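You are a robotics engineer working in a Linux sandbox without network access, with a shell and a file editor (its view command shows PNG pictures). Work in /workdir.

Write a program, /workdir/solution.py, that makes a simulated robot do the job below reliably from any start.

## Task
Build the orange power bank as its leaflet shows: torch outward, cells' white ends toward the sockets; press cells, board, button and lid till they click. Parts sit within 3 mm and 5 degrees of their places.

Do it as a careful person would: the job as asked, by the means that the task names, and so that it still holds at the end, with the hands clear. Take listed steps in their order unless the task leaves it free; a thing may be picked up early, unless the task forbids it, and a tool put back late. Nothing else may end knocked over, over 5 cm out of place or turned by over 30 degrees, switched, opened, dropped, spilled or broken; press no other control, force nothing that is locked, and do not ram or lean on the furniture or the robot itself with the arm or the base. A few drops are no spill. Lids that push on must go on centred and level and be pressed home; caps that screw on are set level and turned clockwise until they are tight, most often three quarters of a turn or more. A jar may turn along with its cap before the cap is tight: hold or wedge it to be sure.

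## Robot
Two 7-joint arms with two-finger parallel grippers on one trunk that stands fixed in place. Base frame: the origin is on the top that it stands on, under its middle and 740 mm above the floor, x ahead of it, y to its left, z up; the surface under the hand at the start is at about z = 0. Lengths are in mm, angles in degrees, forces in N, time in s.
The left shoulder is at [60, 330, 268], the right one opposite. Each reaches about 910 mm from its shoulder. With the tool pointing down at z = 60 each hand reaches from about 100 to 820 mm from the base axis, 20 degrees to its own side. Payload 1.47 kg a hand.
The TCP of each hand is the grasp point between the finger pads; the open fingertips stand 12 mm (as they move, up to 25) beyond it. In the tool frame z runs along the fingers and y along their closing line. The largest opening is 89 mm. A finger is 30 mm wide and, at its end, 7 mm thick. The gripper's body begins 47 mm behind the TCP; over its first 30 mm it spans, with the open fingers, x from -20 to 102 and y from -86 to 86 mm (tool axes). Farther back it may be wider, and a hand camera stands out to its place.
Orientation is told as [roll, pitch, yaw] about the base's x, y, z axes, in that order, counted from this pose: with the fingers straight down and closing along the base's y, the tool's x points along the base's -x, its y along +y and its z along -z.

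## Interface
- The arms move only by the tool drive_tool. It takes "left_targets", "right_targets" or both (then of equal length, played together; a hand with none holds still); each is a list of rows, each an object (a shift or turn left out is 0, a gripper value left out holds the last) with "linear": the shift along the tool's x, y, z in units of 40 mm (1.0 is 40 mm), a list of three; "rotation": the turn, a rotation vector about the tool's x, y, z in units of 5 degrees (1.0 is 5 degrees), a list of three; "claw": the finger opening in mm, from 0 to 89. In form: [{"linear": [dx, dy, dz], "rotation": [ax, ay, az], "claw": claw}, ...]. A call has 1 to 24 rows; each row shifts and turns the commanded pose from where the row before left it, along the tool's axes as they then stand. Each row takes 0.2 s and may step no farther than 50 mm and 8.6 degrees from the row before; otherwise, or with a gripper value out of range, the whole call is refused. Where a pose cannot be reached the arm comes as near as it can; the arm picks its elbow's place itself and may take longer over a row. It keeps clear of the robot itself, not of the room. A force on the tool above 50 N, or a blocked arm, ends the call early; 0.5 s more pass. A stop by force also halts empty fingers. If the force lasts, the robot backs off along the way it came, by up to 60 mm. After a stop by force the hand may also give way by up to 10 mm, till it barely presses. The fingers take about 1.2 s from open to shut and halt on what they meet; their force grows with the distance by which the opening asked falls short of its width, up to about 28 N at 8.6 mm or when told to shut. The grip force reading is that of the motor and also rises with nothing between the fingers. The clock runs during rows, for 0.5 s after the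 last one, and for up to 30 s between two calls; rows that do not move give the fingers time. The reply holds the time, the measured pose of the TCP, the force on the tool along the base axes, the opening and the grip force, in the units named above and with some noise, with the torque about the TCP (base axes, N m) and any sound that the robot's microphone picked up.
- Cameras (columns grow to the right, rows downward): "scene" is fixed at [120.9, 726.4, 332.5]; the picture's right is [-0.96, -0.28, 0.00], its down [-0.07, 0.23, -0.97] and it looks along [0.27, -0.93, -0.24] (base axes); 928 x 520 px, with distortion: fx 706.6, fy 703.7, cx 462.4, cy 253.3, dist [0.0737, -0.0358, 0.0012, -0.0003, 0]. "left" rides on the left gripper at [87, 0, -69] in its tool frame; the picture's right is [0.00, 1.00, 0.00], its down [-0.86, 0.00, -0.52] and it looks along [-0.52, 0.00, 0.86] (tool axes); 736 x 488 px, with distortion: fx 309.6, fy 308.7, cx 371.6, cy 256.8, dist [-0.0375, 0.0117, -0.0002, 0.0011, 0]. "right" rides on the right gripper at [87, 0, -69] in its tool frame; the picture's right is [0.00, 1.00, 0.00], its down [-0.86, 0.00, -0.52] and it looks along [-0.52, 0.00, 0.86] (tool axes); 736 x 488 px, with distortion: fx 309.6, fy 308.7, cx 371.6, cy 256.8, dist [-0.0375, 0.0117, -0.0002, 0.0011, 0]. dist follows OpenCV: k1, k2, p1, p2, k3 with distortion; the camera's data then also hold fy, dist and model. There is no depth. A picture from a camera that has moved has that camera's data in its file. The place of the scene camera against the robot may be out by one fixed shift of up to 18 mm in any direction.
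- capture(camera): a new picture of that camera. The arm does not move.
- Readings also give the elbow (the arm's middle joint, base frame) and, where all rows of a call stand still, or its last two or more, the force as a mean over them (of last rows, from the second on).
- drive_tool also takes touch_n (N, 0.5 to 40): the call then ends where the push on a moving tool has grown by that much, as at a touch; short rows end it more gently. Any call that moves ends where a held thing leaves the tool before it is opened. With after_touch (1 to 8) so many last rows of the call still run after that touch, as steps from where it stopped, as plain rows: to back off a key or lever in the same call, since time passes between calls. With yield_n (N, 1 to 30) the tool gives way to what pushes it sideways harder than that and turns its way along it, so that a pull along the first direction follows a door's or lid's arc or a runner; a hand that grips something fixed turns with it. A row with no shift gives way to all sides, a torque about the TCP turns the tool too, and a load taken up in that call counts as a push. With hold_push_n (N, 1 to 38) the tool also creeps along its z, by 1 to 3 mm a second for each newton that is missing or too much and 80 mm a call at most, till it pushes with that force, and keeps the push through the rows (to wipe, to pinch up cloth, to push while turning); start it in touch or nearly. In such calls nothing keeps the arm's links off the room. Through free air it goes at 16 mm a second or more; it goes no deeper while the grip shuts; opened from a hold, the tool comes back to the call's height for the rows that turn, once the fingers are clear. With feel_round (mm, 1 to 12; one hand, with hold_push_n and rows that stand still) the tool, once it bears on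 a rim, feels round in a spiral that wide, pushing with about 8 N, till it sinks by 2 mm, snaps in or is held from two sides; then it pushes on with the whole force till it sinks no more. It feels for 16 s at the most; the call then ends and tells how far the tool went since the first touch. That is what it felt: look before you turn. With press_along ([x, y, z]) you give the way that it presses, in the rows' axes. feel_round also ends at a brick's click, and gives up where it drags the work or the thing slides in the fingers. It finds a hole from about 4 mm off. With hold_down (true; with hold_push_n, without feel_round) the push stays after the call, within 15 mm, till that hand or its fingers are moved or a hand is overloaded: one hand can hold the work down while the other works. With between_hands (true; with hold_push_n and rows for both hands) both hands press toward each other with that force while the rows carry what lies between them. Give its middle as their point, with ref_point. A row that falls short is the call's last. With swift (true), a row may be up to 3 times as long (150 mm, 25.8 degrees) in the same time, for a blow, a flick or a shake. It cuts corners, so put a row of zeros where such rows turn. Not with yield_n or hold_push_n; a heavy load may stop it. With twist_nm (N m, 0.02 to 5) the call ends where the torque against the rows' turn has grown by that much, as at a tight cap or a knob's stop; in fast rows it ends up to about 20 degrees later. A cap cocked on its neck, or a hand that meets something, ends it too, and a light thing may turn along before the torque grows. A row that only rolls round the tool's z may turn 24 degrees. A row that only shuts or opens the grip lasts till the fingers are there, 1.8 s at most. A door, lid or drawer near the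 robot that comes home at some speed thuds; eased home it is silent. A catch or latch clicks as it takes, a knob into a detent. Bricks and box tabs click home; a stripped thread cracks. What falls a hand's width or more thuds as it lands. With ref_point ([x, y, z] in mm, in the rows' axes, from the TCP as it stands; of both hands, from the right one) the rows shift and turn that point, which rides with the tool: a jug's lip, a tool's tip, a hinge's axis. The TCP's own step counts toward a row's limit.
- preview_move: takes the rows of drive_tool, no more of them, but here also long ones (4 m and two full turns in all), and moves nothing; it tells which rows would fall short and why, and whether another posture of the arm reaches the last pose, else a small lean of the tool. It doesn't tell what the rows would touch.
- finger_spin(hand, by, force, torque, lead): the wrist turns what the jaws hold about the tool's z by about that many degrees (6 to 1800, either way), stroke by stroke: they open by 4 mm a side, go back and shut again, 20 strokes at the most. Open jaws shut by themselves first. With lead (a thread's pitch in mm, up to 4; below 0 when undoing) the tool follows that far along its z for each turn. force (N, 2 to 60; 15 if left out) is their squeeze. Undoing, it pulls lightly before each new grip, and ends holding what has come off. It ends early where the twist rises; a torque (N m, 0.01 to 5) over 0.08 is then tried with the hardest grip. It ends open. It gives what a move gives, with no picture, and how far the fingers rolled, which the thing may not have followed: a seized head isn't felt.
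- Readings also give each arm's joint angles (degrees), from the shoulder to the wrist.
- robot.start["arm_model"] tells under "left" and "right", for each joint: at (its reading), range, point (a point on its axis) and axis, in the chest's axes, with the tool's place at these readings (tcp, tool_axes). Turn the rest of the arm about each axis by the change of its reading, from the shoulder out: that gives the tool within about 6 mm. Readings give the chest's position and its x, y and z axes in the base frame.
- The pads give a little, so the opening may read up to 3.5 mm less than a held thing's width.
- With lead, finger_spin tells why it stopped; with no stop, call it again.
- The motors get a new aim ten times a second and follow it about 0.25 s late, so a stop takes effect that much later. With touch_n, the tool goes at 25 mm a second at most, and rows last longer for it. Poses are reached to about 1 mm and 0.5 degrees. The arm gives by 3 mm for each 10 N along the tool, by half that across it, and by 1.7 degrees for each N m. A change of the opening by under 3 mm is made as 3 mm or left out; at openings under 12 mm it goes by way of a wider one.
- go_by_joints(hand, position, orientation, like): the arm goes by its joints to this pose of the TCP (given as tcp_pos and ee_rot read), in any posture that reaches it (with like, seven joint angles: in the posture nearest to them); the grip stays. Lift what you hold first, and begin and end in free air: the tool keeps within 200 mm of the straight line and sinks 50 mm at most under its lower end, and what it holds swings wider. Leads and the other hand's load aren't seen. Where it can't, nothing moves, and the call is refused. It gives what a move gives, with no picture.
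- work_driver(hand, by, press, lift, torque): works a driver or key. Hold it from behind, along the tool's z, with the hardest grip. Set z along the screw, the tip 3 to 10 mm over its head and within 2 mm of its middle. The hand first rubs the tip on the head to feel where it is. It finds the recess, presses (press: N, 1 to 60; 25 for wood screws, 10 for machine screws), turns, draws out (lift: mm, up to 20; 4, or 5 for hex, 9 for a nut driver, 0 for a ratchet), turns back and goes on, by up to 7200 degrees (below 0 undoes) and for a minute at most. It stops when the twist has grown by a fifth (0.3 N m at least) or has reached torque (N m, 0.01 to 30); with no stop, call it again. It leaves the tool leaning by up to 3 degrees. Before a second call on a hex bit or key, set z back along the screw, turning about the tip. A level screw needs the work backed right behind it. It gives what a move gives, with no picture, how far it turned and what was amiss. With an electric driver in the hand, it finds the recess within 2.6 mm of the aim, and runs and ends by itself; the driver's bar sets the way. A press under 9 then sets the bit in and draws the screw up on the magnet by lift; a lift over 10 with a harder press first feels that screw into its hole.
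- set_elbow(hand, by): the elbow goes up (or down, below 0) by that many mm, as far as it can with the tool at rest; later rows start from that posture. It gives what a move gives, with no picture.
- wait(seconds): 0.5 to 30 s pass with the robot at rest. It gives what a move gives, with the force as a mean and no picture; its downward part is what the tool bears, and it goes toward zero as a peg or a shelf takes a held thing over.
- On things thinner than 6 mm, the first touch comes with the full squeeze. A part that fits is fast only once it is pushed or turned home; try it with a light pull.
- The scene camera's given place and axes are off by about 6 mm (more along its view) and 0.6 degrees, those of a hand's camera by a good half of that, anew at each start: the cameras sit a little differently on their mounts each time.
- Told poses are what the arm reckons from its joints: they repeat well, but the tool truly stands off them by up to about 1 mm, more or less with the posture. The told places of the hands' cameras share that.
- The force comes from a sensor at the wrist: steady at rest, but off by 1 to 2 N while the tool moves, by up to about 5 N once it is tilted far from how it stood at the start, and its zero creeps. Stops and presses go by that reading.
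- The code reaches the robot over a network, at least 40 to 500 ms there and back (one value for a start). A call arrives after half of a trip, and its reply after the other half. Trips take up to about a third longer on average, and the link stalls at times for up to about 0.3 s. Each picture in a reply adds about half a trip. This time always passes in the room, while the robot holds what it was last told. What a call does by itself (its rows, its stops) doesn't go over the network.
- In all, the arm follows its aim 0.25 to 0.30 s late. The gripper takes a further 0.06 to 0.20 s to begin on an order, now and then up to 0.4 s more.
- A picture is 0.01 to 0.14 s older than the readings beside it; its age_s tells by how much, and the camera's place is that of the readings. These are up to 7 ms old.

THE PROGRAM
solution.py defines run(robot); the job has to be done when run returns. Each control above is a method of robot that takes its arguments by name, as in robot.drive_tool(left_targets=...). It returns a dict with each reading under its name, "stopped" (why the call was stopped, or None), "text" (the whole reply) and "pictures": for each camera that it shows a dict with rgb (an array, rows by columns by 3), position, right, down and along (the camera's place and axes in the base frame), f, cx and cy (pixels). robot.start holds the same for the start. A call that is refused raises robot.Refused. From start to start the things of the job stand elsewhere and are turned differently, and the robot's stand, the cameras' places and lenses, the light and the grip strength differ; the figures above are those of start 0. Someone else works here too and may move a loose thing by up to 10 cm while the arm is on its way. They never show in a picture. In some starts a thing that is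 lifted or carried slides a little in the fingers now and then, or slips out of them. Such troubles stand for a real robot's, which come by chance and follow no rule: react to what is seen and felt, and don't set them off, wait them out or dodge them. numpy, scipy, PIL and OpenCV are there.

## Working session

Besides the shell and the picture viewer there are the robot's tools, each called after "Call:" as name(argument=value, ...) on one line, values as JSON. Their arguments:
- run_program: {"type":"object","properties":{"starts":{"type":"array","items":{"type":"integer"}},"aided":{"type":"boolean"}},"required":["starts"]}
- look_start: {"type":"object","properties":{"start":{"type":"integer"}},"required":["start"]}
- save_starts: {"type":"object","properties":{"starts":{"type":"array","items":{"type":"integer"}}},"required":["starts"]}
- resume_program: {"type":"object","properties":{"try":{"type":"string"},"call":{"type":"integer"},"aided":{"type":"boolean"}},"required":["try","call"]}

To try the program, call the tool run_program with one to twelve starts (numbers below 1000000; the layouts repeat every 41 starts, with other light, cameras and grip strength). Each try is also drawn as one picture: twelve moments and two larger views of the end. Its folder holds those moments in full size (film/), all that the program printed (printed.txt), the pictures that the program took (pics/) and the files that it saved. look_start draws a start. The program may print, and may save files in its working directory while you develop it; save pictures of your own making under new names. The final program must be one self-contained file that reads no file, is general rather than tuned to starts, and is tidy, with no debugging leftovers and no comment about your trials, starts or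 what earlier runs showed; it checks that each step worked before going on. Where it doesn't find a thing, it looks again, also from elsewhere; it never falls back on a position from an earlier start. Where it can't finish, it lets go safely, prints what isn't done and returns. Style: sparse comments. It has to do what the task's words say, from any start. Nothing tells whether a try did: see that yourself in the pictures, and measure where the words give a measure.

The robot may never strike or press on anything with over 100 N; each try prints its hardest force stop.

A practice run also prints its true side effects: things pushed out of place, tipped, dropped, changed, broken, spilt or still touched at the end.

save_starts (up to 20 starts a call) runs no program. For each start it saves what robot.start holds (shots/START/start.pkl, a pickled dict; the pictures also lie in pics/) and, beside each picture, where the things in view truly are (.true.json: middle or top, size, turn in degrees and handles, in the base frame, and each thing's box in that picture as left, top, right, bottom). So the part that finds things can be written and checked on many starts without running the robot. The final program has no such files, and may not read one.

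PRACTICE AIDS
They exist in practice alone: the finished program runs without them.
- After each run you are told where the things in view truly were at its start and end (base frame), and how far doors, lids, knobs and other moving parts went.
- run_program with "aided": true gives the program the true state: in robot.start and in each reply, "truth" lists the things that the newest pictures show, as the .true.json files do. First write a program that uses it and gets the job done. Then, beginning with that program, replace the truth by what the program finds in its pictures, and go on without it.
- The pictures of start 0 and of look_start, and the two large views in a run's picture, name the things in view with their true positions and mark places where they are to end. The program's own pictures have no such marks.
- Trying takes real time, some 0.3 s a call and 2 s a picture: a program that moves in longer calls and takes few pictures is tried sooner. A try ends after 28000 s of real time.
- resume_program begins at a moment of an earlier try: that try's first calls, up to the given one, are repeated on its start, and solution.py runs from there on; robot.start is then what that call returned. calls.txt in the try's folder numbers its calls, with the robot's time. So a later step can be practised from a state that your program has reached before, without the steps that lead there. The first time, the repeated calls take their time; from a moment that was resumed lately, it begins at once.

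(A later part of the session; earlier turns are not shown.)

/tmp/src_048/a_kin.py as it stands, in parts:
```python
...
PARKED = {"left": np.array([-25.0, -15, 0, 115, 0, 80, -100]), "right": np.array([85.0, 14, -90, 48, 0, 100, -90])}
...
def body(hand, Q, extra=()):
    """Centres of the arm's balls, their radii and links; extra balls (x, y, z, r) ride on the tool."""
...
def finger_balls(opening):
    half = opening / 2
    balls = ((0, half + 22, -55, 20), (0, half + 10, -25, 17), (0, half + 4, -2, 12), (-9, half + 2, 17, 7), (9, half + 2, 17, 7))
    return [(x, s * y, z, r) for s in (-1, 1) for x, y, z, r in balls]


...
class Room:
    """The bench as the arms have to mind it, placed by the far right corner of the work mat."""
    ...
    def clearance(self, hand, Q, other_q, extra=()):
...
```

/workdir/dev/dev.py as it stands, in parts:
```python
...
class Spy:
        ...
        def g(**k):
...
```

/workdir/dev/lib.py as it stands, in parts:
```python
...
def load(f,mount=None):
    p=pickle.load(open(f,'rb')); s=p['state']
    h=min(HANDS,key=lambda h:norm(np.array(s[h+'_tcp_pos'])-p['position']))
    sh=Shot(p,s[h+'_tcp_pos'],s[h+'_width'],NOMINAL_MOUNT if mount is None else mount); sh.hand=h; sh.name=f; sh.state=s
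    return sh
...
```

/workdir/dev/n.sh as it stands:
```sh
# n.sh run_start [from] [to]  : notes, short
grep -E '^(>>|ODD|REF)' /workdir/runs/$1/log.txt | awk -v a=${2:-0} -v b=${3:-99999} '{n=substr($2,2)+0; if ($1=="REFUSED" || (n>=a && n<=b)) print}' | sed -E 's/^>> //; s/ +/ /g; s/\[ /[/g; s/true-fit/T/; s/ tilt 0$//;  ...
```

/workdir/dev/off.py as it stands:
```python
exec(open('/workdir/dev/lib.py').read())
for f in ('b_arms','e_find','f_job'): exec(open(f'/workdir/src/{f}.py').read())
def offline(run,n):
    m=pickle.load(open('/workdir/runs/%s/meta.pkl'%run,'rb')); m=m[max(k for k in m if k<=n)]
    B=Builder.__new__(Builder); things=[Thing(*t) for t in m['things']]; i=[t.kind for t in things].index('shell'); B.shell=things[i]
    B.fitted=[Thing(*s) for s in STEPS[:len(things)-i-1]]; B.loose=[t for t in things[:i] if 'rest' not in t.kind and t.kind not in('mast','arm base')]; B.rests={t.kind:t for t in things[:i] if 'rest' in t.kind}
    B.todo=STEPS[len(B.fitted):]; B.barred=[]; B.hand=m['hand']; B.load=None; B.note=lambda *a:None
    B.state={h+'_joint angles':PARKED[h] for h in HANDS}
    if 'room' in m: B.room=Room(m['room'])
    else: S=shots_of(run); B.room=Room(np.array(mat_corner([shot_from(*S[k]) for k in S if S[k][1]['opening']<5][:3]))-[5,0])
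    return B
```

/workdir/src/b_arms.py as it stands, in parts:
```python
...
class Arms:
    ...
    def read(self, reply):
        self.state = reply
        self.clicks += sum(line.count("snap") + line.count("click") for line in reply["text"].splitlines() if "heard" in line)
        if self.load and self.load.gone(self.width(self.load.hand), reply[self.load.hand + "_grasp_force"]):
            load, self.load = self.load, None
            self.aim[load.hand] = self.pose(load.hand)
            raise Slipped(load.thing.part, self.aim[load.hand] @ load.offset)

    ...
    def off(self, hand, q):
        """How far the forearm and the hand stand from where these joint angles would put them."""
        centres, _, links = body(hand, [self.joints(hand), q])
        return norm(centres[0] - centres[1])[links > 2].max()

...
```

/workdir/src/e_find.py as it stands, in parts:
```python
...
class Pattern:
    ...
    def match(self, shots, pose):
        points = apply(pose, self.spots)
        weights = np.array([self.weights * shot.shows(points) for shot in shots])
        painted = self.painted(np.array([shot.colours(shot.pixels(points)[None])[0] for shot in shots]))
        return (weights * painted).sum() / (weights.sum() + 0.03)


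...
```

```bash
cd /workdir; sed -n 715,740p runs/050_start6/log.txt | cut -c1-330; python3 - <<'E'
exec(open('/workdir/dev/off.py').read())
import pickle
M=pickle.load(open('runs/050_start6/meta.pkl','rb'))
print({m['room'] for m in M.values()})
q=np.array([18.8, 46.5, -37.9, 134.0, -133.1, -79.8, -16.1])
room=Room(M[max(M)]['room'])
P,r,k=body('right',q,finger_balls(24))
for p,a,b in zip(P[0],r,k):
    if b>3: print(b,p.round(),a,'wall gap %.0f'%(p[1]-a-room.wall),'leaflet %.0f'%(max(0.87*(room.front+14-p[0])+0.49*p[2],p[2]-268)-a), 'z %.0f'%(p[2]-a))
print(room.clearance('right',q,PARKED['left']))
E
grep -h "leant" runs/*/log.txt | grep -v ODD | cut -c1-60 | head -0; grep -c "leant" runs/*/log.txt | grep -v ":0"
```

```text
#529 drive_tool right {} t=788.6 p=[230.7, -175.1, 49.8] r=[0.1, -0.1, -48.8] F=[-0.8, 0.4, -0.4] M=[-0.07, -0.12, 0.03] w=11.8 g=19.6 q=[118.8, 41.9, -95.6, 155.1, -119.3, -49.5, 21.0]
#530 drive_tool right {'touch_n': 4} t=790.1 p=[231.0, -175.0, 41.4] r=[0.1, -0.1, -48.8] F=[-0.6, 0.2, -0.5] M=[-0.04, -0.09, 0.05] w=11.8 g=19.2 q=[117.1, 41.2, -93.2, 155.4, -117.7, -47.9, 19.8]
#531 drive_tool right {'touch_n': 4} t=793.7 p=[230.9, -174.9, 27.7] r=[0.0, -0.1, -48.8] F=[-0.7, 0.4, 0.0] M=[-0.03, -0.07, 0.05] w=11.8 g=19.4 q=[114.1, 40.2, -89.3, 156.1, -115.1, -45.3, 17.5] ["stopped in row 14 (right hand): the force on the tool changed by as much as was asked; the commanded pose now lies on the row's lin
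>> #531 down lying button [-0.25 -0.09 -0.42 -0.   -0.1  -0.13] -4 
#532 drive_tool right {} t=795.2 p=[230.9, -175.0, 27.7] r=[0.0, -0.1, -48.8] F=[-0.8, 0.3, -0.2] M=[-0.05, -0.12, 0.04] w=20.0 g=0.0 q=[114.1, 40.2, -89.3, 156.1, -115.1, -45.3, 17.5]
#533 drive_tool right {} t=796.8 p=[230.7, -174.7, 41.9] r=[0.1, -0.1, -48.8] F=[-0.6, 0.1, -0.7] M=[-0.02, -0.1, 0.02] w=20.0 g=0.1 q=[117.4, 41.2, -93.5, 155.5, -117.9, -47.9, 20.0]
#534 drive_tool right {} t=798.0 p=[230.5, -174.8, 69.8] r=[0.1, -0.1, -48.8] F=[-0.7, 0.1, -0.7] M=[-0.03, -0.1, 0.02] w=20.0 g=0.1 q=[122.4, 43.3, -100.8, 154.0, -122.7, -53.1, 23.6]
>> #534 plan relay up right cost 303 price 187 [ 225. -168.] lift 0.0
#535 drive_tool right {} t=800.2 p=[230.5, -174.7, 69.6] r=[0.1, -0.1, -48.8] F=[-0.6, 0.3, -0.7] M=[-0.06, -0.1, 0.02] w=24.1 g=0.0 q=[122.3, 43.3, -100.6, 154.0, -122.7, -53.1, 23.6]
#536 go_by_joints right {} t=802.0 p=[232.4, -115.8, 119.3] r=[-0.9, 16.2, -33.6] F=[-0.7, 0.2, -0.7] M=[0.01, -0.1, 0.0] w=24.1 g=0.1 q=[108.4, 36.2, -89.3, 138.7, -127.2, -68.1, 16.1] dq=1.4 like=[108.3, 37.6, -89.8, 139.1, -126.1, -69.1, 14.8]
#537 go_by_joints right {} t=803.8 p=[234.3, -166.9, 73.3] r=[-8.3, 33.7, -43.7] F=[-0.9, -0.3, -0.6] M=[0.06, -0.07, -0.07] w=24.1 g=0.0 q=[66.8, 38.8, -60.6, 138.0, -126.5, -72.2, 3.1] dq=2.2 like=[68.6, 41.0, -62.8, 138.2, -125.0, -74.0, 1.4]
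#538 go_by_joints right {} t=805.5 p=[236.2, -181.3, 69.4] r=[0.1, 57.1, -48.8] F=[-0.7, -0.5, -0.5] M=[0.1, -0.03, -0.14] w=24.1 g=0.0 q=[26.8, 43.5, -33.7, 137.0, -125.0, -77.7, -10.9] dq=2.1 like=[28.9, 44.4, -35.8, 137.4, -123.9, -78.9, -12.0]
#539 preview_move right {} ['every row is in reach']
#540 preview_move right {} ['every row is in reach']
#541 drive_tool right {} t=807.5 p=[240.2, -248.3, 69.2] r=[-0.1, 57.0, -48.9] F=[-0.7, -0.4, -0.5] M=[0.09, -0.03, -0.13] w=24.1 g=0.1 q=[18.8, 46.5, -37.9, 134.0, -133.1, -79.8, -16.1] ['the right wrist leant on something, up to 43 N', 'stopped in row 3 (right hand): the arm was blocked; the commanded pose is now the measured 
ODD #541 drive_tool right ['the right wrist leant on something, up to 43 N', 'stopped in row 3 (right hand): the arm was blocked; the commanded pose is now the measured one']
#542 wait None {'seconds': 0.5}
#543 capture None {'camera': 'right'}
#544 drive_tool right {} t=810.4 p=[236.6, -180.2, 69.2] r=[-0.2, 57.0, -48.9] F=[-0.7, -0.3, -0.3] M=[0.05, -0.05, -0.12] w=24.1 g=0.0 q=[25.8, 43.0, -32.4, 136.8, -125.5, -76.9, -10.0]
#545 wait None {'seconds': 0.5}
#546 capture None {'camera': 'right'}
>> #546 sight lying button [-2.86 -1.57 -0.95  0.   -0.    0.28] 0.92 | true-fit [ 0.1 -0.1 -1. ] -90 tilt 90
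>> #546 ends lying button 1.13 1.14
#547 drive_tool right {} t=813.2 p=[233.5, -179.1, 48.2] r=[-0.1, 57.1, -48.9] F=[-0.6, -0.5, -0.3] M=[0.09, -0.03, -0.12] w=24.1 g=0.0 q=[24.3, 46.6, -30.5, 136.3, -123.5, -75.4, -12.7]
#548 drive_tool right {'touch_n': 5} t=815.7 p=[233.4, -179.0, 26.2] r=[-0.1, 57.1, -48.9] F=[-0.9, 0.1, 0.5] M=[0.07, -0.02, -0.1] w=24.1 g=0.2 q=[23.6, 50.9, -29.5, 134.8, -121.3, -74.8, -15.3]
#549 drive_tool right {} t=817.7 p=[233.5, -179.1, 26.2] r=[-0.1, 57.1, -48.9] F=[-0.7, -0.3, -0.1] M=[0.06, -0.05, -0.1] w=11.8 g=19.2 q=[23.6, 50.9, -29.5, 134.8, -121.3, -74.7, -15.3]
{(np.float64(508.0), np.float64(-421.0)), (np.float64(506.0), np.float64(-418.0))}
4 [ 286. -358.  478.] 43.0 wall gap 90 leaflet 394 z 435
4 [ 306. -368.  464.] 43.0 wall gap 80 leaflet 371 z 421
4 [ 325. -378.  450.] 43.0 wall gap 70 leaflet 347 z 407
4 [ 345. -388.  436.] 43.0 wall gap 60 leaflet 323 z 393
4 [ 365. -399.  423.] 43.0 wall gap 49 leaflet 299 z 380
4 [ 368. -376.  412.] 42.0 wall gap 73 leaflet 292 z 370
4 [ 373. -350.  398.] 42.0 wall gap 99 leaflet 281 z 356
4 [ 377. -323.  385.] 42.0 wall gap 126 leaflet 271 z 343
4 [ 378. -337.  358.] 40.0 wall gap 114 leaflet 259 z 318
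4 [ 379. -348.  337.] 40.0 wall gap 103 leaflet 248 z 297
4 [ 380. -358.  317.] 40.0 wall gap 93 leaflet 237 z 277
4 [ 381. -369.  296.] 40.0 wall gap 82 leaflet 226 z 256
5 [ 382. -379.  276.] 36.0 wall gap 76 leaflet 219 z 240
5 [ 398. -380.  251.] 36.0 wall gap 75 leaflet 193 z 215
5 [ 414. -381.  226.] 36.0 wall gap 74 leaflet 167 z 190
5 [ 430. -382.  201.] 36.0 wall gap 73 leaflet 141 z 165
5 [ 436. -392.  172.] 36.0 wall gap 63 leaflet 121 z 136
5 [ 437. -404.  150.] 36.0 wall gap 51 leaflet 110 z 114
5 [ 438. -415.  128.] 36.0 wall gap 40 leaflet 98 z 92
6 [ 420. -427.  133.] 38.0 wall gap 26 leaflet 114 z 95
6 [ 404. -437.  138.] 38.0 wall gap 16 leaflet 131 z 100
6 [ 387. -447.  142.] 38.0 wall gap 6 leaflet 147 z 104
6 [ 381. -430.  160.] 41.0 wall gap 20 leaflet 158 z 119
6 [ 380. -418.  183.] 41.0 wall gap 32 leaflet 170 z 142
6 [ 380. -407.  206.] 41.0 wall gap 43 leaflet 182 z 165
6 [ 366. -391.  193.] 40.0 wall gap 60 leaflet 189 z 153
6 [ 353. -376.  180.] 40.0 wall gap 75 leaflet 194 z 140
6 [ 340. -362.  167.] 40.0 wall gap 89 leaflet 199 z 127
6 [ 327. -347.  155.] 40.0 wall gap 104 leaflet 204 z 115
7 [ 293. -341.  138.] 35.0 wall gap 115 leaflet 230 z 103
7 [ 282. -329.  127.] 35.0 wall gap 127 leaflet 234 z 92
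7 [ 271. -316.  116.] 35.0 wall gap 140 leaflet 238 z 81
7 [ 326. -312.  137.] 35.0 wall gap 144 leaflet 201 z 102
7 [ 315. -300.  127.] 35.0 wall gap 156 leaflet 205 z 92
7 [ 304. -287.  116.] 35.0 wall gap 169 leaflet 210 z 81
7 [ 246. -327.  110.] 22.0 wall gap 142 leaflet 271 z 88
7 [ 270. -306.  110.] 22.0 wall gap 163 leaflet 250 z 88
7 [ 294. -285.  110.] 22.0 wall gap 184 leaflet 229 z 88
7 [ 318. -264.  110.] 22.0 wall gap 205 leaflet 208 z 88
7 [ 249. -258.  182.] 21.0 wall gap 212 leaflet 304 z 161
7 [ 288. -302.  164.] 10.0 wall gap 179 leaflet 272 z 154
7 [ 276. -289.  170.] 10.0 wall gap 192 leaflet 286 z 160
7 [ 264. -275.  176.] 10.0 wall gap 206 leaflet 299 z 166
7 [ 319. -338.   97.] 24.0 wall gap 129 leaflet 198 z 73
7 [ 245. -305.   99.] 20.0 wall gap 166 leaflet 268 z 79
7 [ 238. -278.   83.] 17.0 wall gap 196 leaflet 269 z 66
7 [ 229. -260.   71.] 12.0 wall gap 219 leaflet 275 z 59
7 [ 224. -250.   53.] 7.0 wall gap 234 leaflet 277 z 46
7 [ 217. -243.   68.] 7.0 wall gap 241 leaflet 290 z 61
7 [ 296. -260.   99.] 20.0 wall gap 211 leaflet 223 z 79
7 [ 271. -249.   83.] 17.0 wall gap 225 leaflet 241 z 66
7 [ 253. -239.   71.] 12.0 wall gap 240 leaflet 254 z 59
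7 [ 245. -232.   53.] 7.0 wall gap 252 leaflet 258 z 46
7 [ 238. -224.   68.] 7.0 wall gap 260 leaflet 271 z 61
[5.54]
runs/010_start18/log.txt:1
runs/044_start6/log.txt:6
runs/048_start50/log.txt:12
runs/050_start6/log.txt:2
```

```bash
cd /workdir; cat > dev/wall.py <<'E'
exec(open('/workdir/dev/lib.py').read())
import os,re,pickle,glob
rows=[]
for d in sorted(glob.glob('runs/0[345]*_*')):
    if not os.path.exists(d+'/meta.pkl') or not os.path.exists(d+'/log.txt'): continue
    M=pickle.load(open(d+'/meta.pkl','rb'))
    if not M or 'room' not in M[max(M)]: continue
    room=Room(M[max(M)]['room']); Q=[];I=[]
    for l in open(d+'/log.txt'):
        m=re.match(r'#(\d+) (\w+) (right).* q=(\[.*?\])',l)
        if m: Q.append(eval(m[4])); I.append((int(m[1]),'leant' in l))
    if not Q: continue
    P,r,k=body('right',np.array(Q)); g=P[...,1]-r-room.wall
    for i,(n,le) in enumerate(I):
        j=np.argmin(np.where(k>1,g[i],999))
        if g[i,j]<22 or le: rows.append((g[i,j],d[5:],n,le,j,k[j],P[i,j].round()))
seen=set()
for r in sorted(rows,key=lambda r:r[0]):
    key=(r[1],r[4],r[3])
    if key not in seen: seen.add(key); print('%.0f'%r[0],*r[1:])
E
python3 dev/wall.py | head -50
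```

```text
-8 044_start6 212 True 32 3 [  15. -454.  548.]
-5 048_start50 337 True 32 3 [ 125. -451.  545.]
-0 047_start7 858 False 37 4 [ 203. -448.  541.]
2 044_start4 421 False 57 6 [ 306. -451.  319.]
2 047_start7 848 False 76 7 [ 482. -465.  191.]
3 048_start50 232 False 32 3 [  43. -443.  556.]
6 049_start7 654 False 76 7 [ 398. -461.  191.]
6 050_start6 541 True 54 6 [ 387. -447.  142.]
6 047_start1 490 False 76 7 [ 465. -512.  190.]
6 050_start7 525 False 76 7 [ 397. -461.  191.]
6 048_start49 470 False 76 7 [ 285. -563.  191.]
6 046_start3 523 False 68 7 [ 475. -712.  142.]
8 049_start44 788 False 76 7 [ 237. -711.  188.]
8 047_start6 409 False 76 7 [ 402. -459.  187.]
8 043_start16 542 False 68 7 [ 275. -659.  140.]
10 050_start6 498 False 71 7 [ 338. -459.  146.]
11 043_start11 500 False 76 7 [ 340. -459.  190.]
13 048_start5 540 False 76 7 [ 275. -754.  191.]
14 046_start3 228 False 72 7 [  70. -705.  343.]
14 043_start17 409 False 76 7 [ 415. -654.  191.]
14 048_start5 290 False 72 7 [ 395. -756.  342.]
14 050_start44 401 False 72 7 [ 345. -708.  344.]
14 044_start3 293 False 72 7 [  69. -708.  343.]
15 048_start55 605 False 32 3 [  40. -431.  560.]
15 049_start44 194 False 72 7 [  69. -707.  343.]
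15 047_start3 458 False 76 7 [ 132. -704.  187.]
15 044_start5 193 False 72 7 [  70. -755.  343.]
15 050_start3 358 False 72 7 [  70. -707.  343.]
16 044_start1 142 False 71 7 [ 198. -504.  156.]
16 049_start50 233 False 32 3 [  22. -430.  558.]
16 047_start1 150 False 71 7 [ 197. -504.  156.]
16 047_start6 881 False 68 7 [ 316. -453.  185.]
17 044_start6 194 False 37 4 [ 245. -431.  521.]
18 047_start5 44 False 72 7 [ 390. -752.  342.]
18 044_start1 507 False 76 7 [ 430. -500.  187.]
18 046_start6 410 False 37 4 [ 246. -433.  520.]
19 050_start9 425 False 32 3 [  35. -430.  560.]
19 043_start15 517 False 76 7 [ 323. -448.  199.]
21 050_start50 246 False 32 3 [  24. -425.  560.]
22 050_start6 448 False 76 7 [ 296. -445.  188.]
```

```bash
cd /workdir; ls runs/050_start6/film; ls runs/050_start6/pics | sed -n '1,200p' | tr '\n' ' ' | cut -c1-1500; ls shots | head -30
```

```text
00_0s.png
01_48s.png
02_86s.png
03_122s.png
04_172s.png
05_243s.png
06_394s.png
07_558s.png
08_732s.png
09_855s.png
10_999s.png
11_1149s.png
000_left.json 000_left.png 000_right.json 000_right.png 000_scene.json 000_scene.png 007_left.json 007_left.png 010_left.json 010_left.png 014_left.json 014_left.png 017_left.json 017_left.png 022_left.json 022_left.png 026_left.json 026_left.png 035_left.json 035_left.png 040_left.json 040_left.png 044_left.json 044_left.png 059_left.json 059_left.png 062_left.json 062_left.png 073_left.json 073_left.png 082_left.json 082_left.png 088_left.json 088_left.png 092_left.json 092_left.png 104_left.json 104_left.png 107_left.json 107_left.png 120_left.json 120_left.png 129_left.json 129_left.png 135_left.json 135_left.png 138_left.json 138_left.png 151_left.json 151_left.png 154_left.json 154_left.png 171_left.json 171_left.png 178_left.json 178_left.png 181_left.json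 181_left.png 192_left.json 192_left.png 195_left.json 195_left.png 204_left.json 204_left.png 222_left.json 222_left.png 225_left.json 225_left.png 236_left.json 236_left.png 239_left.json 239_left.png 254_left.json 254_left.png 274_left.json 274_left.png 277_left.json 277_left.png 288_left.json 288_left.png 291_left.json 291_left.png 299_left.json 299_left.png 319_left.json 319_left.png 322_left.json 322_left.png 333_left.json 333_left.png 336_left.json 336_left.png 346_left.json 346_left.png 366_left.json 366_left.png 370_left.json 370_left.png 382_left.json 382_left.png 387_left.json 387_left.png 390_left.json 390_left.png 394_left.json 394_left.png 397_left.json 397_left.png 405_left.json 405_left.png 410_left.js
0
1
10
11
12
13
14
15
16
17
18
19
2
3
4
5
6
7
8
9
```

View /workdir/start0/pics/000_scene.png

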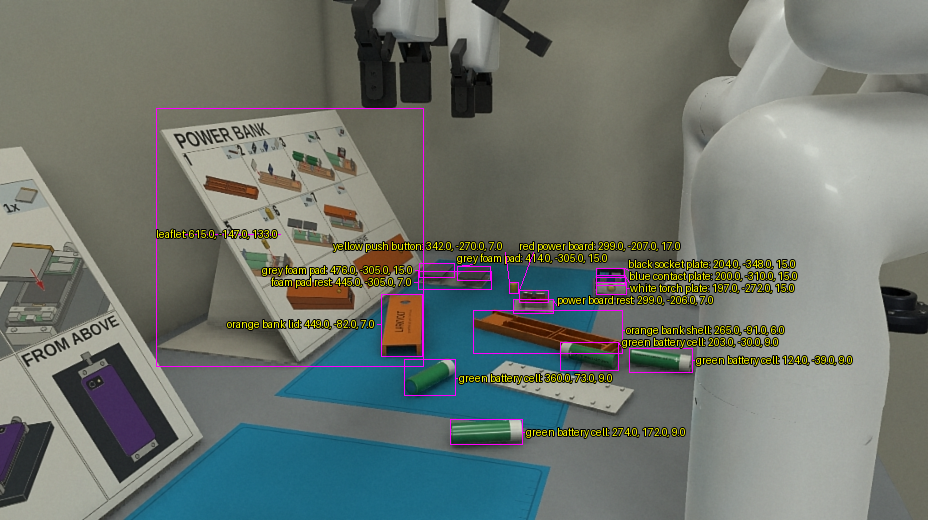

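```bash
cd /workdir; cp -r src /tmp/src_050; for d in runs/04[3-9]_* runs/050_*; do grep -h "down lid" $d/log.txt | sed 's/\[ */[/' | awk -v d=$d '{gsub(/\[/,"",$5); printf "%s ", -$7} END{if(NR>1) print d; else if (NR) print ""}'; done | tr '\n' '|' | cut -c1-2500; echo; grep -h "check pad" runs/04[3-9]_*/log.txt runs/050_*/log.txt | grep -v padcheck | awk '{print}' | cut -c1-140 | shuf -n 14 --random-source=solution.py; cat dev/h3.py; cat dev/ed.py
```

```text
1.22 |0.74 |1.46 |1.1 |0.67 |0.8 |0.66 |0.33 |-0.34 0.75 runs/047_start1|11.01 11.15 10.75 1.34 runs/047_start4|10.27 10.82 10.77 11.13 9.74 0.88 runs/048_start41|1.05 |1.5 |0.76 |9.66 0.79 runs/048_start50|0.94 |0.41 |8.29 10.95 11.24 1.05 runs/049_start6|-0.62 10.68 1.41 runs/050_start44|-0.74 7.88 0.79 runs/050_start50|0.9 |10.31 10.65 0.72 runs/050_start7|-0.92 9.53 9.01 8.99 11.34 6.88 7.38 10.89 12.12 -0.37 runs/050_start9|

>> #676 check pad [ 0.26  0.27 -0.43 -0.02 -0.1   0.08] 0.91 | true-fit [ 0.2  0.6 -0.2] 0 tilt 0
>> #542 check pad [-0.36  0.09 -0.62  0.06  0.06 -0.09] 1.0 | true-fit [-0.4 -1.1 -0.2] 180 tilt 0
>> #464 check pad [-0.57  0.25 -0.57 -0.06 -0.13 -0.13] 0.94 | true-fit [-0.8 -0.6 -0.5] -180 tilt 0
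>> #499 check pad [-0.02 -0.31 -1.07 -0.01  0.27 -0.14] 0.94 | true-fit [ 0.3 -0.1 -0.2] 0 tilt 0
>> #919 check pad [-0.04  0.01 -1.22  0.13  0.21  0.08] 0.88 | true-fit [-0.9  0.8 -1.1] -1 tilt 0
>> #481 check pad [ 0.81  0.2  -0.96 -0.04 -0.46 -0.15] 0.99 | true-fit [ 1.  -0.   0.4] -180 tilt 0
>> #568 check pad [ 0.66 -0.84 -0.01 -0.45  0.04  0.77] 0.81 | true-fit [ 1.  -0.8 -1. ] 179 tilt 0
>> #535 check pad [-0.38 -0.09 -0.83 -0.43 -0.11 -0.05] 0.88 | true-fit [-0.2  0.2  0.1] 0 tilt 0
>> #564 check pad [-0.22 -0.13 -0.49 -0.01 -0.21 -0.02] 0.96 | true-fit [-0.4 -0.2 -0. ] 0 tilt 0
>> #481 check pad [ 0.26 -0.18 -0.84 -0.15  0.09 -0.11] 0.99 | true-fit [0.8 0.3 0.3] 180 tilt 0
>> #548 check pad [ 0.19 -0.05 -0.67 -0.29 -0.2  -0.  ] 0.97 | true-fit [ 0.1  0.7 -0.2] 180 tilt 0
>> #439 check pad [-0.31 -0.05 -0.9  -0.    0.36  0.04] 0.98 | true-fit [ 0.  -0.1  0.4] -180 tilt 0
>> #595 check pad [ 0.5   0.15 -0.67 -0.1  -0.03  0.1 ] 1.0 | true-fit [ 0.6  0.  -0. ] 0 tilt 0
>> #913 check pad [ 0.21 -0.26 -0.47  0.03 -0.05  0.16] 0.93 | true-fit [ 0.1  0.7 -0.2] 0 tilt 0
# h3.py run part n0 n1 lastx lasty : hunt offline on the survey pictures between two calls
exec(open('/workdir/dev/off.py').read())
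run,part,n0,n1=sys.argv[1],sys.argv[2],int(sys.argv[3]),int(sys.argv[4]); last=flat(float(sys.argv[5]),float(sys.argv[6]))
S=shots_of(run); shots=[shot_from(*S[n]).among(FIXTURES,2.0) for n in S if n0<=n<=n1]
B=offline(run,n1+10); C=Chart(shots,B.room); C.note=lambda *a:print(a[1],'%.2f %.2f'%a[2:4],a[4][:3,3],'tilt %.0f'%tilt_of(a[4]))
B.loose=[t for t in B.loose if t.part!=part or part=='cell']
t0=time.time(); r=C.hunt(part,last,B.around(),[],[]); print('->',[(t.kind,t.pose[:3,3],yaw_of(t.pose)) for t in r],time.time()-t0)
def sub(f,a,b,n=1):
    f='/workdir/src/'+f+'.py' if '/' not in f else f
    s=open(f).read(); assert s.count(a)>=1,(f,a); open(f,'w').write(s.replace(a,b,n))
def cut(f,a,b,new):
    f='/workdir/src/'+f+'.py' if '/' not in f else f
    s=open(f).read(); i=s.index(a); j=s.index(b,i+1) if b else len(s); open(f,'w').write(s[:i]+new+s[j:])
```

```bash
cd /workdir; W=170 sh dev/n.sh 050_start9 | tail -75 | cut -c1-150 | head -60
```

```text
#1026 padcheck pad [0.22 0.03 0.1 0 0 -0.29] 0.93 
#1026 stock 9 1 {}
#1026 plan pad left cost 281 price 74 [175.56 -291.38] lift 0.0
#1045 sight pad [2.69 0.38 -2.59 5.19 -7.75 -0.74] 0.68 | T [17.7 151.2 20.4] -111
#1045 again the fingers have no room beside the pad
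#1045 plan pad none
#1045 again the pad cannot be brought to its place
#1081 padcheck pad [0.2 -0.17 0.07 0 0 -0.28] 0.93 
#1081 stock 9 1 {}
#1081 plan pad none
#1081 again the pad cannot be brought to its place
#1112 padcheck pad [0.17 -0.01 0.06 0 0 -0.35] 0.92 
#1112 stock 9 1 {}
#1112 plan pad left cost 282 price 74 [177.63 -272.83] lift 0.0
ODD #1119 preview_move left ["left hand would fall short: row 2, 3 (row 2: the arm would meet the robot's body; short by 3.0 mm and 0.0 degrees; no cl
#1119 again the left hand cannot come down there
#1119 plan pad left cost 263 price 74 [177.63 -272.83] lift 0.0
ODD #1122 preview_move left ["left hand would fall short: row 3 (row 3: the arm would meet the robot's body; short by 14.0 mm and 0.0 degrees; no clea
#1122 again the left hand cannot come down there
#1122 plan pad left cost 280 price 60 [177.63 -272.83] lift 0.0
ODD #1130 preview_move left ["left hand would fall short: row 5 (row 5: the arm would meet the robot's body; short by 5.0 mm and 0.0 degrees; no clear
#1137 sight pad [1.54 0.22 -2.89 1.73 2.66 0.28] 0.19 | T [15.7 128.4 21.1] 69
#1137 again the pad is not where it was
#1173 padcheck pad [0.19 -0.17 0.09 0 0 -0.21] 0.92 
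#1173 stock 9 1 {}
#1173 plan pad left cost 210 price 60 [161.78 -311.05] lift 0.0
ODD #1181 preview_move left ["left hand would fall short: row 1, 2, 3, 4 (row 1: the arm would meet the robot's body; short by 10.0 mm and 0.0 degrees
#1193 sight pad [-1.31 -0.79 -0.9 -5.02 8.75 3.24] 0.5 | T [30.2 167.4 11.9] -23
ODD #1194 drive_tool left ["left hand out of reach, approached as far as the arm can: row 2 (row 2: the arm would meet the robot's body; short by 11.0
#1197 shut pad [-4. -3.8 -31.35 -2.53 -4.43 1.88] (34.8, 0.1, ([-0.7, -0.5, -0.7])) 
#1199 again the fingers did not close on the pad
#1230 padcheck pad [0.04 0 0.08 0 0 -0.33] 0.89 
#1230 stock 7 1 {}
#1230 plan pad none
#1230 again the pad cannot be brought to its place
#1258 padcheck pad [0.21 0.05 0.09 0 0 -0.29] 0.91 
#1258 stock 7 1 {}
#1258 plan pad none
#1258 again the pad cannot be brought to its place
#1287 padcheck pad [0.24 -0.01 0.05 0 0 -0.29] 0.91 
#1287 stock 7 1 {}
#1287 plan pad none
#1287 again the pad cannot be brought to its place
#1317 padcheck pad [0.06 0.01 0.05 0 0 -0.2 ] 0.91 
#1317 stock 7 1 {}
#1317 plan pad none
#1317 again the pad cannot be brought to its place
#1345 padcheck pad [0.17 -0.13 -0.01 0 0 -0.38] 0.9 
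#1345 stock 7 1 {'pad': 1}
#1359 padcheck pad [0.03 -0.3 0.02 0 0 -0.42] 0.88 
#1359 stock 11 1 {}
#1359 plan pad none
#1359 again the pad cannot be brought to its place
#1389 padcheck pad [0.33 0.01 0.04 0 0 -0.31] 0.91 
#1389 stock 7 1 {}
#1389 plan pad none
#1389 again the pad cannot be brought to its place
#1419 padcheck pad [0.24 -0.05 0.02 0 0 -0.3 ] 0.92 
#1419 stock 7 1 {}
#1419 plan pad none
```

```bash
cd /workdir; n=$(grep -n "STEP 11" runs/048_start41/log.txt | head -1 | cut -d: -f1); tail -n +$n runs/048_start41/log.txt | grep -E "^>>|touch_n" | cut -c1-175 | sed 's/drive_tool //; s/M=.*//' | head -60
```

```text
>> #542 ==== STEP 11 lid real 711s
>> #542 plan lid left cost 47 price 0 [449.07 -80.74] lift 0.0
>> #551 sight lid [ 0.06  0.12 -0.95  0.    0.    0.09] 0.9 | true-fit [-0.2 -1.2  1. ] 0 tilt 0
>> #551 way lid 1.98 [np.float64(-0.48)]
#553 left {'touch_n': 5} t=759.9 p=[449.7, -81.0, 35.1] r=[0.2, -0.1, 108.8] F=[1.1, 0.8, 0.7] 
>> #554 again the fingers met something on their way to the lid
>> #573 padcheck pad [-0.08  0.43  0.09  0.    0.   -0.06] 0.83 
>> #573 padcheck pad [-0.55  0.27  0.1  -0.    0.   -0.11] 0.88 
>> #573 stock 5 1 {}
>> #573 plan lid left cost 44 price 0 [407.71 -23.94] lift 0.0
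>> #588 sight lid [ 0.41 -0.32 -0.87  0.03  0.2  -0.05] 0.9 | true-fit [-0.5 -0.6  1. ] 0 tilt 0
>> #588 way lid 1.98 [np.float64(-0.48)]
#590 left {'touch_n': 5} t=833.2 p=[407.4, -24.2, 25.7] r=[0.1, 0.0, 109.2] F=[0.6, 0.8, -0.5] 
>> #591 shut lid [-0.36  0.04 -0.74 -0.14  0.2  -0.22] (46.5, 27.8, array([ 0.5,  0.7, -0.6])) 
>> #608 load lid [ 0.07 -0.01 -0.2   0.    0.19 -0.06] 1.0 | true-fit [-0.3 -0.1  1.1] -0 tilt 0
>> #608 shell  [ 0.81  0.19  0.05  0.03  0.03 -0.14] 0.91 | true-fit [-0.9 -0.4 -0.1] -0 tilt 0
#609 left {'touch_n': 4} t=853.6 p=[265.8, -95.8, 55.0] r=[0.0, 0.1, 156.3] F=[0.6, 0.6, -0.9] 
#610 left {'touch_n': 4} t=855.9 p=[265.7, -96.2, 48.5] r=[0.0, -0.4, 156.3] F=[0.5, 0.6, -0.9] 
>> #610 down lid [  0.29   0.59 -10.27  -0.    -0.4   -0.19] -1.5 
>> #624 load lid [ 0.07 -0.01 -0.19  0.    0.19 -0.05] 0.99 | true-fit [-1.1 -0.4  1.3] -0 tilt 0
>> #624 shell  [ 0.   -0.    0.35  0.01 -0.01 -0.  ] 0.9 | true-fit [-0.9 -0.3 -0.5] -0 tilt 0
#625 left {'touch_n': 4} t=871.0 p=[265.9, -95.5, 56.1] r=[0.3, 0.0, 156.1] F=[0.7, 0.5, -0.6] 
#626 left {'touch_n': 4} t=873.5 p=[265.7, -96.0, 49.4] r=[0.2, -0.2, 156.1] F=[0.6, 0.7, 0.9] 
>> #626 down lid [  0.21   0.41 -10.82  -0.2   -0.2    0.01] -1.5 
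>> #640 load lid [ 0.04 -0.01 -0.11  0.    0.28 -0.04] 0.99 | true-fit [-0.6 -0.4  1.1] -0 tilt 0
>> #640 shell  [-0.02  0.02 -0.06  0.01  0.03 -0.  ] 0.91 | true-fit [-0.9 -0.4 -0.4] -0 tilt 0
#641 left {'touch_n': 4} t=888.7 p=[266.5, -95.8, 55.1] r=[0.1, 0.0, 156.0] F=[0.5, 0.5, -0.6] 
#642 left {'touch_n': 4} t=891.1 p=[266.4, -96.2, 49.3] r=[0.2, -0.3, 156.0] F=[0.5, 0.7, 1.4] 
>> #642 down lid [ -0.25   0.33 -10.77  -0.2   -0.3    0.1 ] -1.5 
>> #656 load lid [ 0.06 -0.01 -0.17  0.    0.25 -0.03] 1.0 | true-fit [-0.6 -0.3  0.5] 0 tilt 0
>> #656 shell  [-0.02 -0.06 -0.16  0.02  0.05  0.02] 0.91 | true-fit [-0.9 -0.3 -0.3] -0 tilt 0
#657 left {'touch_n': 4} t=906.2 p=[264.4, -95.2, 55.0] r=[-0.2, 0.0, 156.0] F=[0.5, 0.3, -0.7] 
#658 left {'touch_n': 4} t=908.6 p=[264.9, -95.1, 49.5] r=[0.1, 0.3, 156.2] F=[0.7, 0.7, 0.5] 
>> #658 down lid [  0.35  -0.13 -11.13  -0.1    0.3   -0.08] -1.5 
>> #672 load lid [ 0.05 -0.01 -0.14  0.    0.26 -0.03] 1.0 | true-fit [-0.7 -0.1  1.2] -0 tilt 0
>> #672 shell  [-0.05  0.   -0.2   0.01  0.06  0.01] 0.92 | true-fit [-0.8 -0.4 -0.1] -0 tilt 0
#673 left {'touch_n': 4} t=923.8 p=[266.2, -94.6, 54.7] r=[0.1, 0.1, 156.1] F=[0.8, 0.4, -0.7] 
#674 left {'touch_n': 4} t=926.2 p=[266.2, -95.2, 47.9] r=[0.1, -0.6, 156.0] F=[0.9, 0.5, 0.1] 
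>> #674 down lid [ 0.43  0.64 -9.74 -0.1  -0.6   0.13] -1.5 
>> #688 load lid [ 0.06 -0.01 -0.17  0.    0.24 -0.03] 1.0 | true-fit [-0.5 -0.8  0.9] -0 tilt 0
>> #688 shell  [-0.09  0.09  0.05  0.02  0.07  0.03] 0.91 | true-fit [-0.8 -0.5 -0.1] -0 tilt 0
#689 left {'touch_n': 4} t=941.2 p=[265.2, -96.4, 55.4] r=[-0.1, 0.1, 156.0] F=[0.8, 0.5, -0.6] 
#690 left {'touch_n': 4} t=945.1 p=[265.3, -97.3, 39.1] r=[0.0, 0.1, 156.0] F=[0.9, 0.5, 0.2] 
>> #690 down lid [ 0.55  0.62 -0.88 -0.    0.1   0.16] -1.5 
>> #696 check lid [ 0.7  -1.79  0.76  0.16  0.18 -0.22] 1.0 | true-fit [-0.7 -0.6  1.7] 0 tilt 0
>> #696 paint lid 0.65
#700 left {'touch_n': 3} t=956.0 p=[265.6, -96.0, 60.7] r=[0.0, 0.0, 156.1] F=[1.0, 0.5, -0.3] 
#701 left {'touch_n': 3} t=958.7 p=[265.8, -96.1, 52.0] r=[0.0, 0.1, 156.1] F=[0.8, 0.6, 0.5] 
>> #701 touch lid [ 0.25  0.52 -1.29 -0.    0.1   0.06] [0.8 0.6 0.5] 
>> #707 pressed lid [ 0.56  0.49  0.51 -0.4   0.4   0.16] (array([-2.6,  4.8, 23.3]), 1) 
```

```bash
cd /workdir; cat dev/s.py; cat dev/lib.py; python3 - <<'E'
exec(open('/workdir/dev/lib.py').read())
import pickle
M=pickle.load(open('runs/048_start41/meta.pkl','rb'))
for n in (608,688,696):
    print(n,[(t['name'][:14],t['centre'],t['yaw'],t['tilt']) for t in M[n]['truth'] if any(w in t['name'] for w in('plate','pad','shell','lid'))and 'rest' not in t['name']])
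print([k for k in M if k>590])
E
```

```text
# usage: s.py run scale crop|- n n n
exec(open('/workdir/dev/lib.py').read())
import os
if os.path.exists('pics/t.png'): os.remove('pics/t.png')
S=shots_of(sys.argv[1]); sc=float(sys.argv[2]); crop=(0,0,736,488) if sys.argv[3]=='-' else tuple(map(int,sys.argv[3].split(','))); ims=[]
for a in sys.argv[4:]:
    raw=a.endswith('r'); n=max(k for k in S if k<=int(a.rstrip('r'))); sh=shot_from(*S[n])
    items=[] if raw else [(SHAPES[k],b) for w,k,_,b in sh.m['fits']]
    x0,y0,x1,y1=crop; im=cv2.resize((255*(sh.rgb[y0:y1,x0:x1]/255)**.8).astype('u1'),None,fx=sc,fy=sc,interpolation=cv2.INTER_CUBIC)
    for k,(shape,pose) in enumerate(items):
        for u in visible_edges(sh,shape,pose)[1]: cv2.circle(im,tuple((((u-[x0,y0]+.5)*sc-.5)*16).astype(int).tolist()),10,[(0,255,0),(255,0,255),(255,255,0)][k%3],-1,cv2.LINE_AA,4)
    cv2.putText(im,str(n),(4,16),0,.55,(255,255,0),2); ims.append(im)
save('pics/t.png',montage(ims))
import pickle,glob,json,sys,time
for f in ('a_kin','c_see','d_parts'): exec(open(f'/workdir/src/{f}.py').read())
np.set_printoptions(precision=2,suppress=True,linewidth=200)
def load(f,mount=None):
    p=pickle.load(open(f,'rb')); s=p['state']
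    h=min(HANDS,key=lambda h:norm(np.array(s[h+'_tcp_pos'])-p['position']))
    sh=Shot(p,s[h+'_tcp_pos'],s[h+'_width'],NOMINAL_MOUNT if mount is None else mount); sh.hand=h; sh.name=f; sh.state=s
    return sh
def ortho(shot,T,x,y,z,res):
    a,b=np.meshgrid(np.arange(x[0],x[1],res)+res/2,np.arange(y[1],y[0],-res)-res/2)
    uv=shot.pixels(apply(T,np.stack([a,b,a*0+z],-1))).astype('f4')
    return np.clip(cv2.remap(shot.rgb,uv,None,cv2.INTER_CUBIC),0,255).astype('u1')
def save(f,im): cv2.imwrite(f,np.ascontiguousarray(im[...,::-1]))
def grid(im,x,y,res,step=10):
    im=np.ascontiguousarray(im)
    for v in np.arange(np.ceil(x[0]/step)*step,x[1],step):
        c=int((v-x[0])/res); cv2.line(im,(c,0),(c,8),(255,255,0)); cv2.putText(im,'%d'%v,(c-8,22),0,.4,(255,255,0))
        for w in np.arange(np.ceil(y[0]/step)*step,y[1],step): cv2.circle(im,(c,int((y[1]-w)/res)),1,(255,255,0),-1)
    for w in np.arange(np.ceil(y[0]/step)*step,y[1],step):
        r=int((y[1]-w)/res); cv2.line(im,(0,r),(8,r),(255,255,0)); cv2.putText(im,'%d'%w,(10,r+4),0,.4,(255,255,0))
    return im
def overlay(shot,items,sc=3,crop=None,gam=1.0):
    pts=[]
    for shape,pose in items:
        i,uv,n,rim=visible_edges(shot,shape,pose); pts.append(uv)
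    al=np.vstack(pts)
    if crop is None: crop=np.r_[np.maximum(al.min(0)-15,0),np.minimum(al.max(0)+15,shot.size)].astype(int)
    x0,y0,x1,y1=crop
    im=cv2.resize((255*(shot.rgb[y0:y1,x0:x1]/255)**gam).astype('u1'),None,fx=sc,fy=sc,interpolation=cv2.INTER_CUBIC)
    for k,uv in enumerate(pts):
        for u in uv: cv2.circle(im,tuple((((u-[x0,y0]+.5)*sc-.5)*16).astype(int).tolist()),14,[(0,255,0),(255,0,255),(255,255,0),(0,255,255)][k%4],-1,cv2.LINE_AA,4)
    return im
def montage(ims,W=1560):
    rows=[];cur=[]
    for im in ims:
        if cur and sum(i.shape[1] for i in cur)+im.shape[1]>W: rows.append(cur);cur=[]
        cur.append(im)
    rows.append(cur); R=[]
    for r in rows:
        h=max(i.shape[0] for i in r); R.append(np.hstack([cv2.copyMakeBorder(i,0,h-i.shape[0],0,2,0) for i in r]))
    w=max(r.shape[1] for r in R)
    return np.vstack([cv2.copyMakeBorder(r,0,2,0,w-r.shape[1],0) for r in R])
def runof(r): return sorted(glob.glob('/workdir/runs/%03d_*'%int(r)))[0]
def shots_of(r):
    d=runof(r); meta=pickle.load(open(d+'/meta.pkl','rb')); files=sorted(glob.glob(d+'/pics/*.png'),key=lambda f:int(f.split('/')[-1].split('_')[0]))[-len(meta):]
    return {n:(f,m) for f,(n,m) in zip(files,sorted(meta.items()))}
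def shot_from(f,m):
    p=json.load(open(f[:-4]+'.json')); p['rgb']=cv2.imread(f)[...,::-1]
    sh=Shot(p,m['tcp'],m['opening'],NOMINAL_MOUNT if m['mount'] is None else m['mount']); sh.blinds=[(finger_shape(round(sh.opening)),sh.tool@FINGER_SEAT,1.0)]; sh.m=m; sh.hand=m['hand']
    return sh
def runof(r): return sorted(glob.glob('/workdir/runs/%03d_*'%int(r)))[0] if str(r).isdigit() else '/workdir/runs/'+r
608 [('orange bank sh', [265.0, -96.0, 6.0], -24.0, 0), ('white torch pl', [182.0, -59.0, 14.0], -24.0, 0), ('blue contact p', [250.0, -89.0, 14.0], -24.0, 0), ('black socket p', [348.0, -132.0, 14.0], -24.0, 0), ('grey foam pad', [216.0, -74.0, 23.0], 156.0, 0), ('grey foam pad', [282.0, -104.0, 23.0], 156.0, 0), ('orange bank li', [265.0, -96.0, 61.0], -24.0, 0)]
688 [('orange bank sh', [265.0, -96.0, 6.0], -24.0, 0), ('white torch pl', [182.0, -60.0, 14.0], -24.0, 0), ('blue contact p', [250.0, -89.0, 14.0], -24.0, 0), ('black socket p', [348.0, -133.0, 14.0], -24.0, 0), ('grey foam pad', [217.0, -74.0, 23.0], 156.0, 0), ('grey foam pad', [282.0, -104.0, 23.0], 156.0, 0), ('orange bank li', [265.0, -97.0, 61.0], -24.0, 0)]
696 [('orange bank sh', [265.0, -98.0, 6.0], -24.0, 0), ('white torch pl', [183.0, -61.0, 14.0], -24.0, 0), ('blue contact p', [250.0, -91.0, 14.0], -25.0, 0), ('black socket p', [348.0, -134.0, 14.0], -25.0, 0), ('grey foam pad', [216.0, -76.0, 23.0], 156.0, 0), ('grey foam pad', [282.0, -105.0, 23.0], 156.0, 0), ('orange bank li', [265.0, -98.0, 21.0], -24.0, 0)]
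[600, 605, 608, 616, 621, 624, 632, 637, 640, 648, 653, 656, 664, 669, 672, 680, 685, 688, 696]
```

```bash
cd /workdir; python3 dev/s.py 048_start41 1 - 600r 605r 608r 696r
```

```text
(no output)
```

View /workdir/pics/t.png

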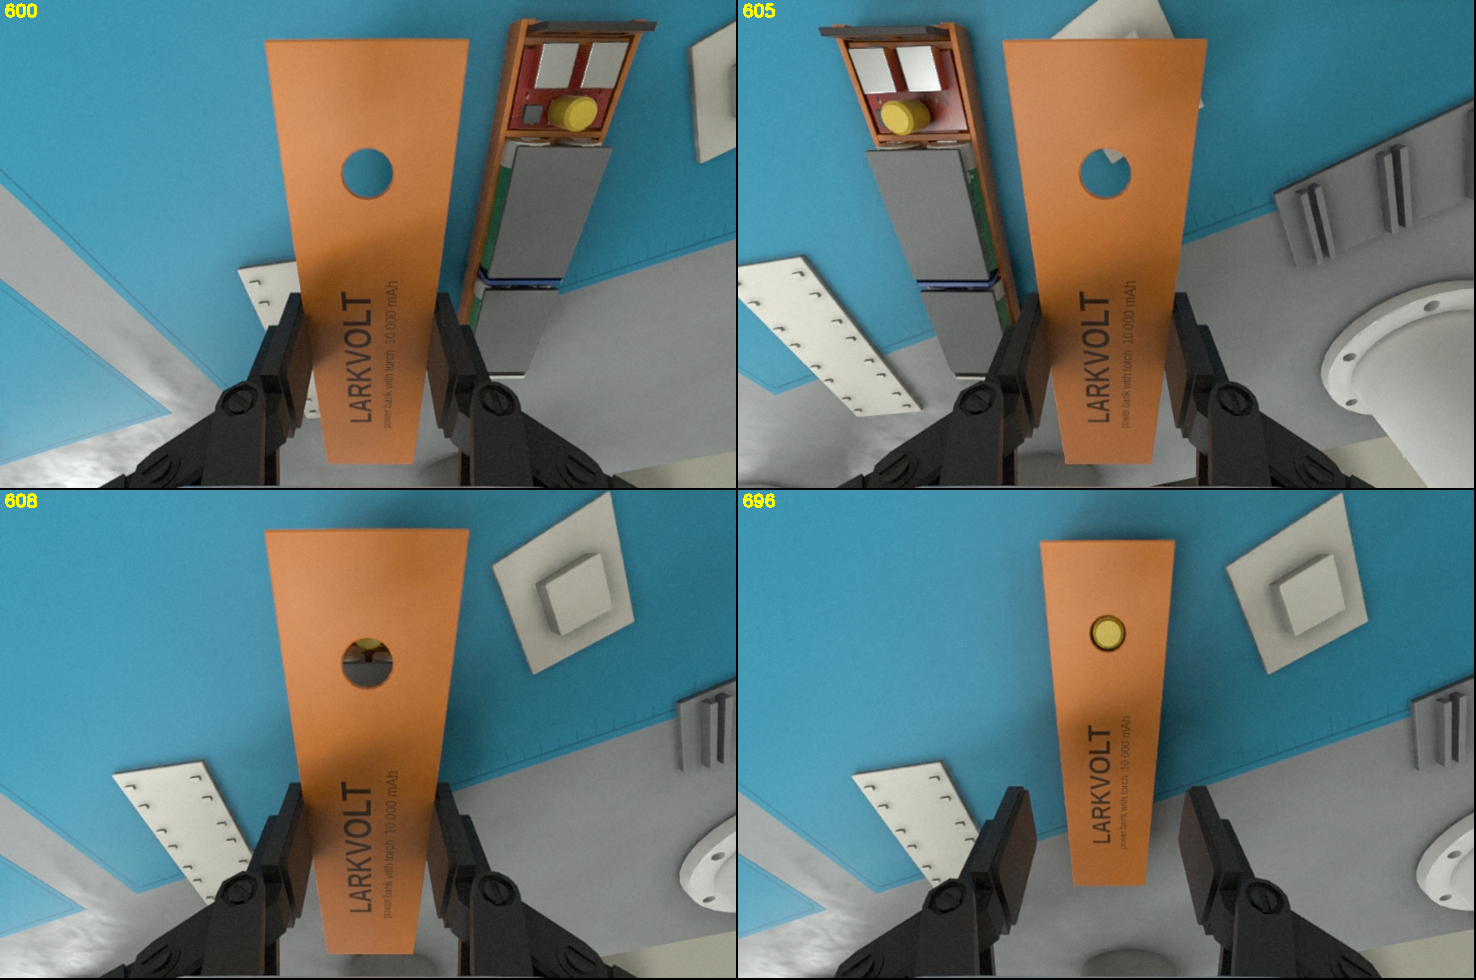

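```bash
cd /workdir; cat dev/embed.py; sed -n 604,612p runs/048_start41/calls.txt | cut -c1-150; grep -E "^#60[5-9] " runs/048_start41/log.txt | cut -c1-120; ls dev
```

```text
# embed.py run meta N | embed.py run state K  -> prints EMBED line, and the call to resume from
import sys,glob,pickle,re
d='/workdir/runs/'+sys.argv[1]
if sys.argv[2]=='meta': b=pickle.dumps(pickle.load(open(d+'/meta.pkl','rb'))[int(sys.argv[3])]); n=int(sys.argv[3])
else:
    b=open(d+'/state%s.pkl'%sys.argv[3],'rb').read(); n=int(re.search(r'>> #(\d+) ==== STEP %s '%sys.argv[3],open(d+'/log.txt').read())[1])
open('/workdir/solution.py','a').write("EMBED='%s'\n"%b.hex())
calls=open(d+'/calls.txt').read().strip().split('\n'); mine=[l for l in open(d+'/log.txt') if l.startswith('#')]
print(d.split('/')[-1],'calls',len(calls),calls[-1],'mine',len(mine),'->',n+int(calls[-1].split()[0])-len(mine))
604 848.0 s wait
605 848.1 s capture
606 849.6 s drive_tool
607 850.6 s wait
608 850.7 s capture
609 853.6 s drive_tool
610 855.9 s drive_tool
611 857.1 s drive_tool
612 858.3 s drive_tool
#605 capture None {'camera': 'left'}
#606 drive_tool left {} t=849.6 p=[265.2, -95.4, 79.8] r=[0.1, 0.1, 156.3] F=[0.7, 0.3, -0.9] M=[-0.06, 0.09, 0.01] w=46
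#607 wait None {'seconds': 0.5}
#608 capture None {'camera': 'left'}
#609 drive_tool left {'touch_n': 4} t=853.6 p=[265.8, -95.8, 55.0] r=[0.0, 0.1, 156.3] F=[0.6, 0.6, -0.9] M=[-0.1, 0.08,
b1.py
base.py
body0.py
bundle.py
cam0.py
clr.py
dbg.py
dev.py
drift.py
e1.py
e10.py
e11.py
e12.py
e2.py
e3.py
e4.py
e5.py
e6.py
e7.py
e8.py
e9.py
ed.py
embed.py
f1.py
f2.py
f3.py
f4.py
f5.py
f6.py
f7.py
f8.py
g1.py
g2.py
h1.py
h2.py
h3.py
h4.py
h5.py
hd.py
k1.py
k2.py
kin0.py
lib.py
lift.py
mc.py
mounts.pkl
n.sh
off.py
p1.py
p2.py
p3.py
p4.py
p5.py
p6.py
q1.py
reach.py
ref.py
ref2.py
ref3.py
s.py
shellfit.pkl
sum.sh
sv.py
sv1.py
truth.py
v.py
wall.py
x1.py
x2.py
x3.py
x4.py
x5.py
x6.py
xp.py
```

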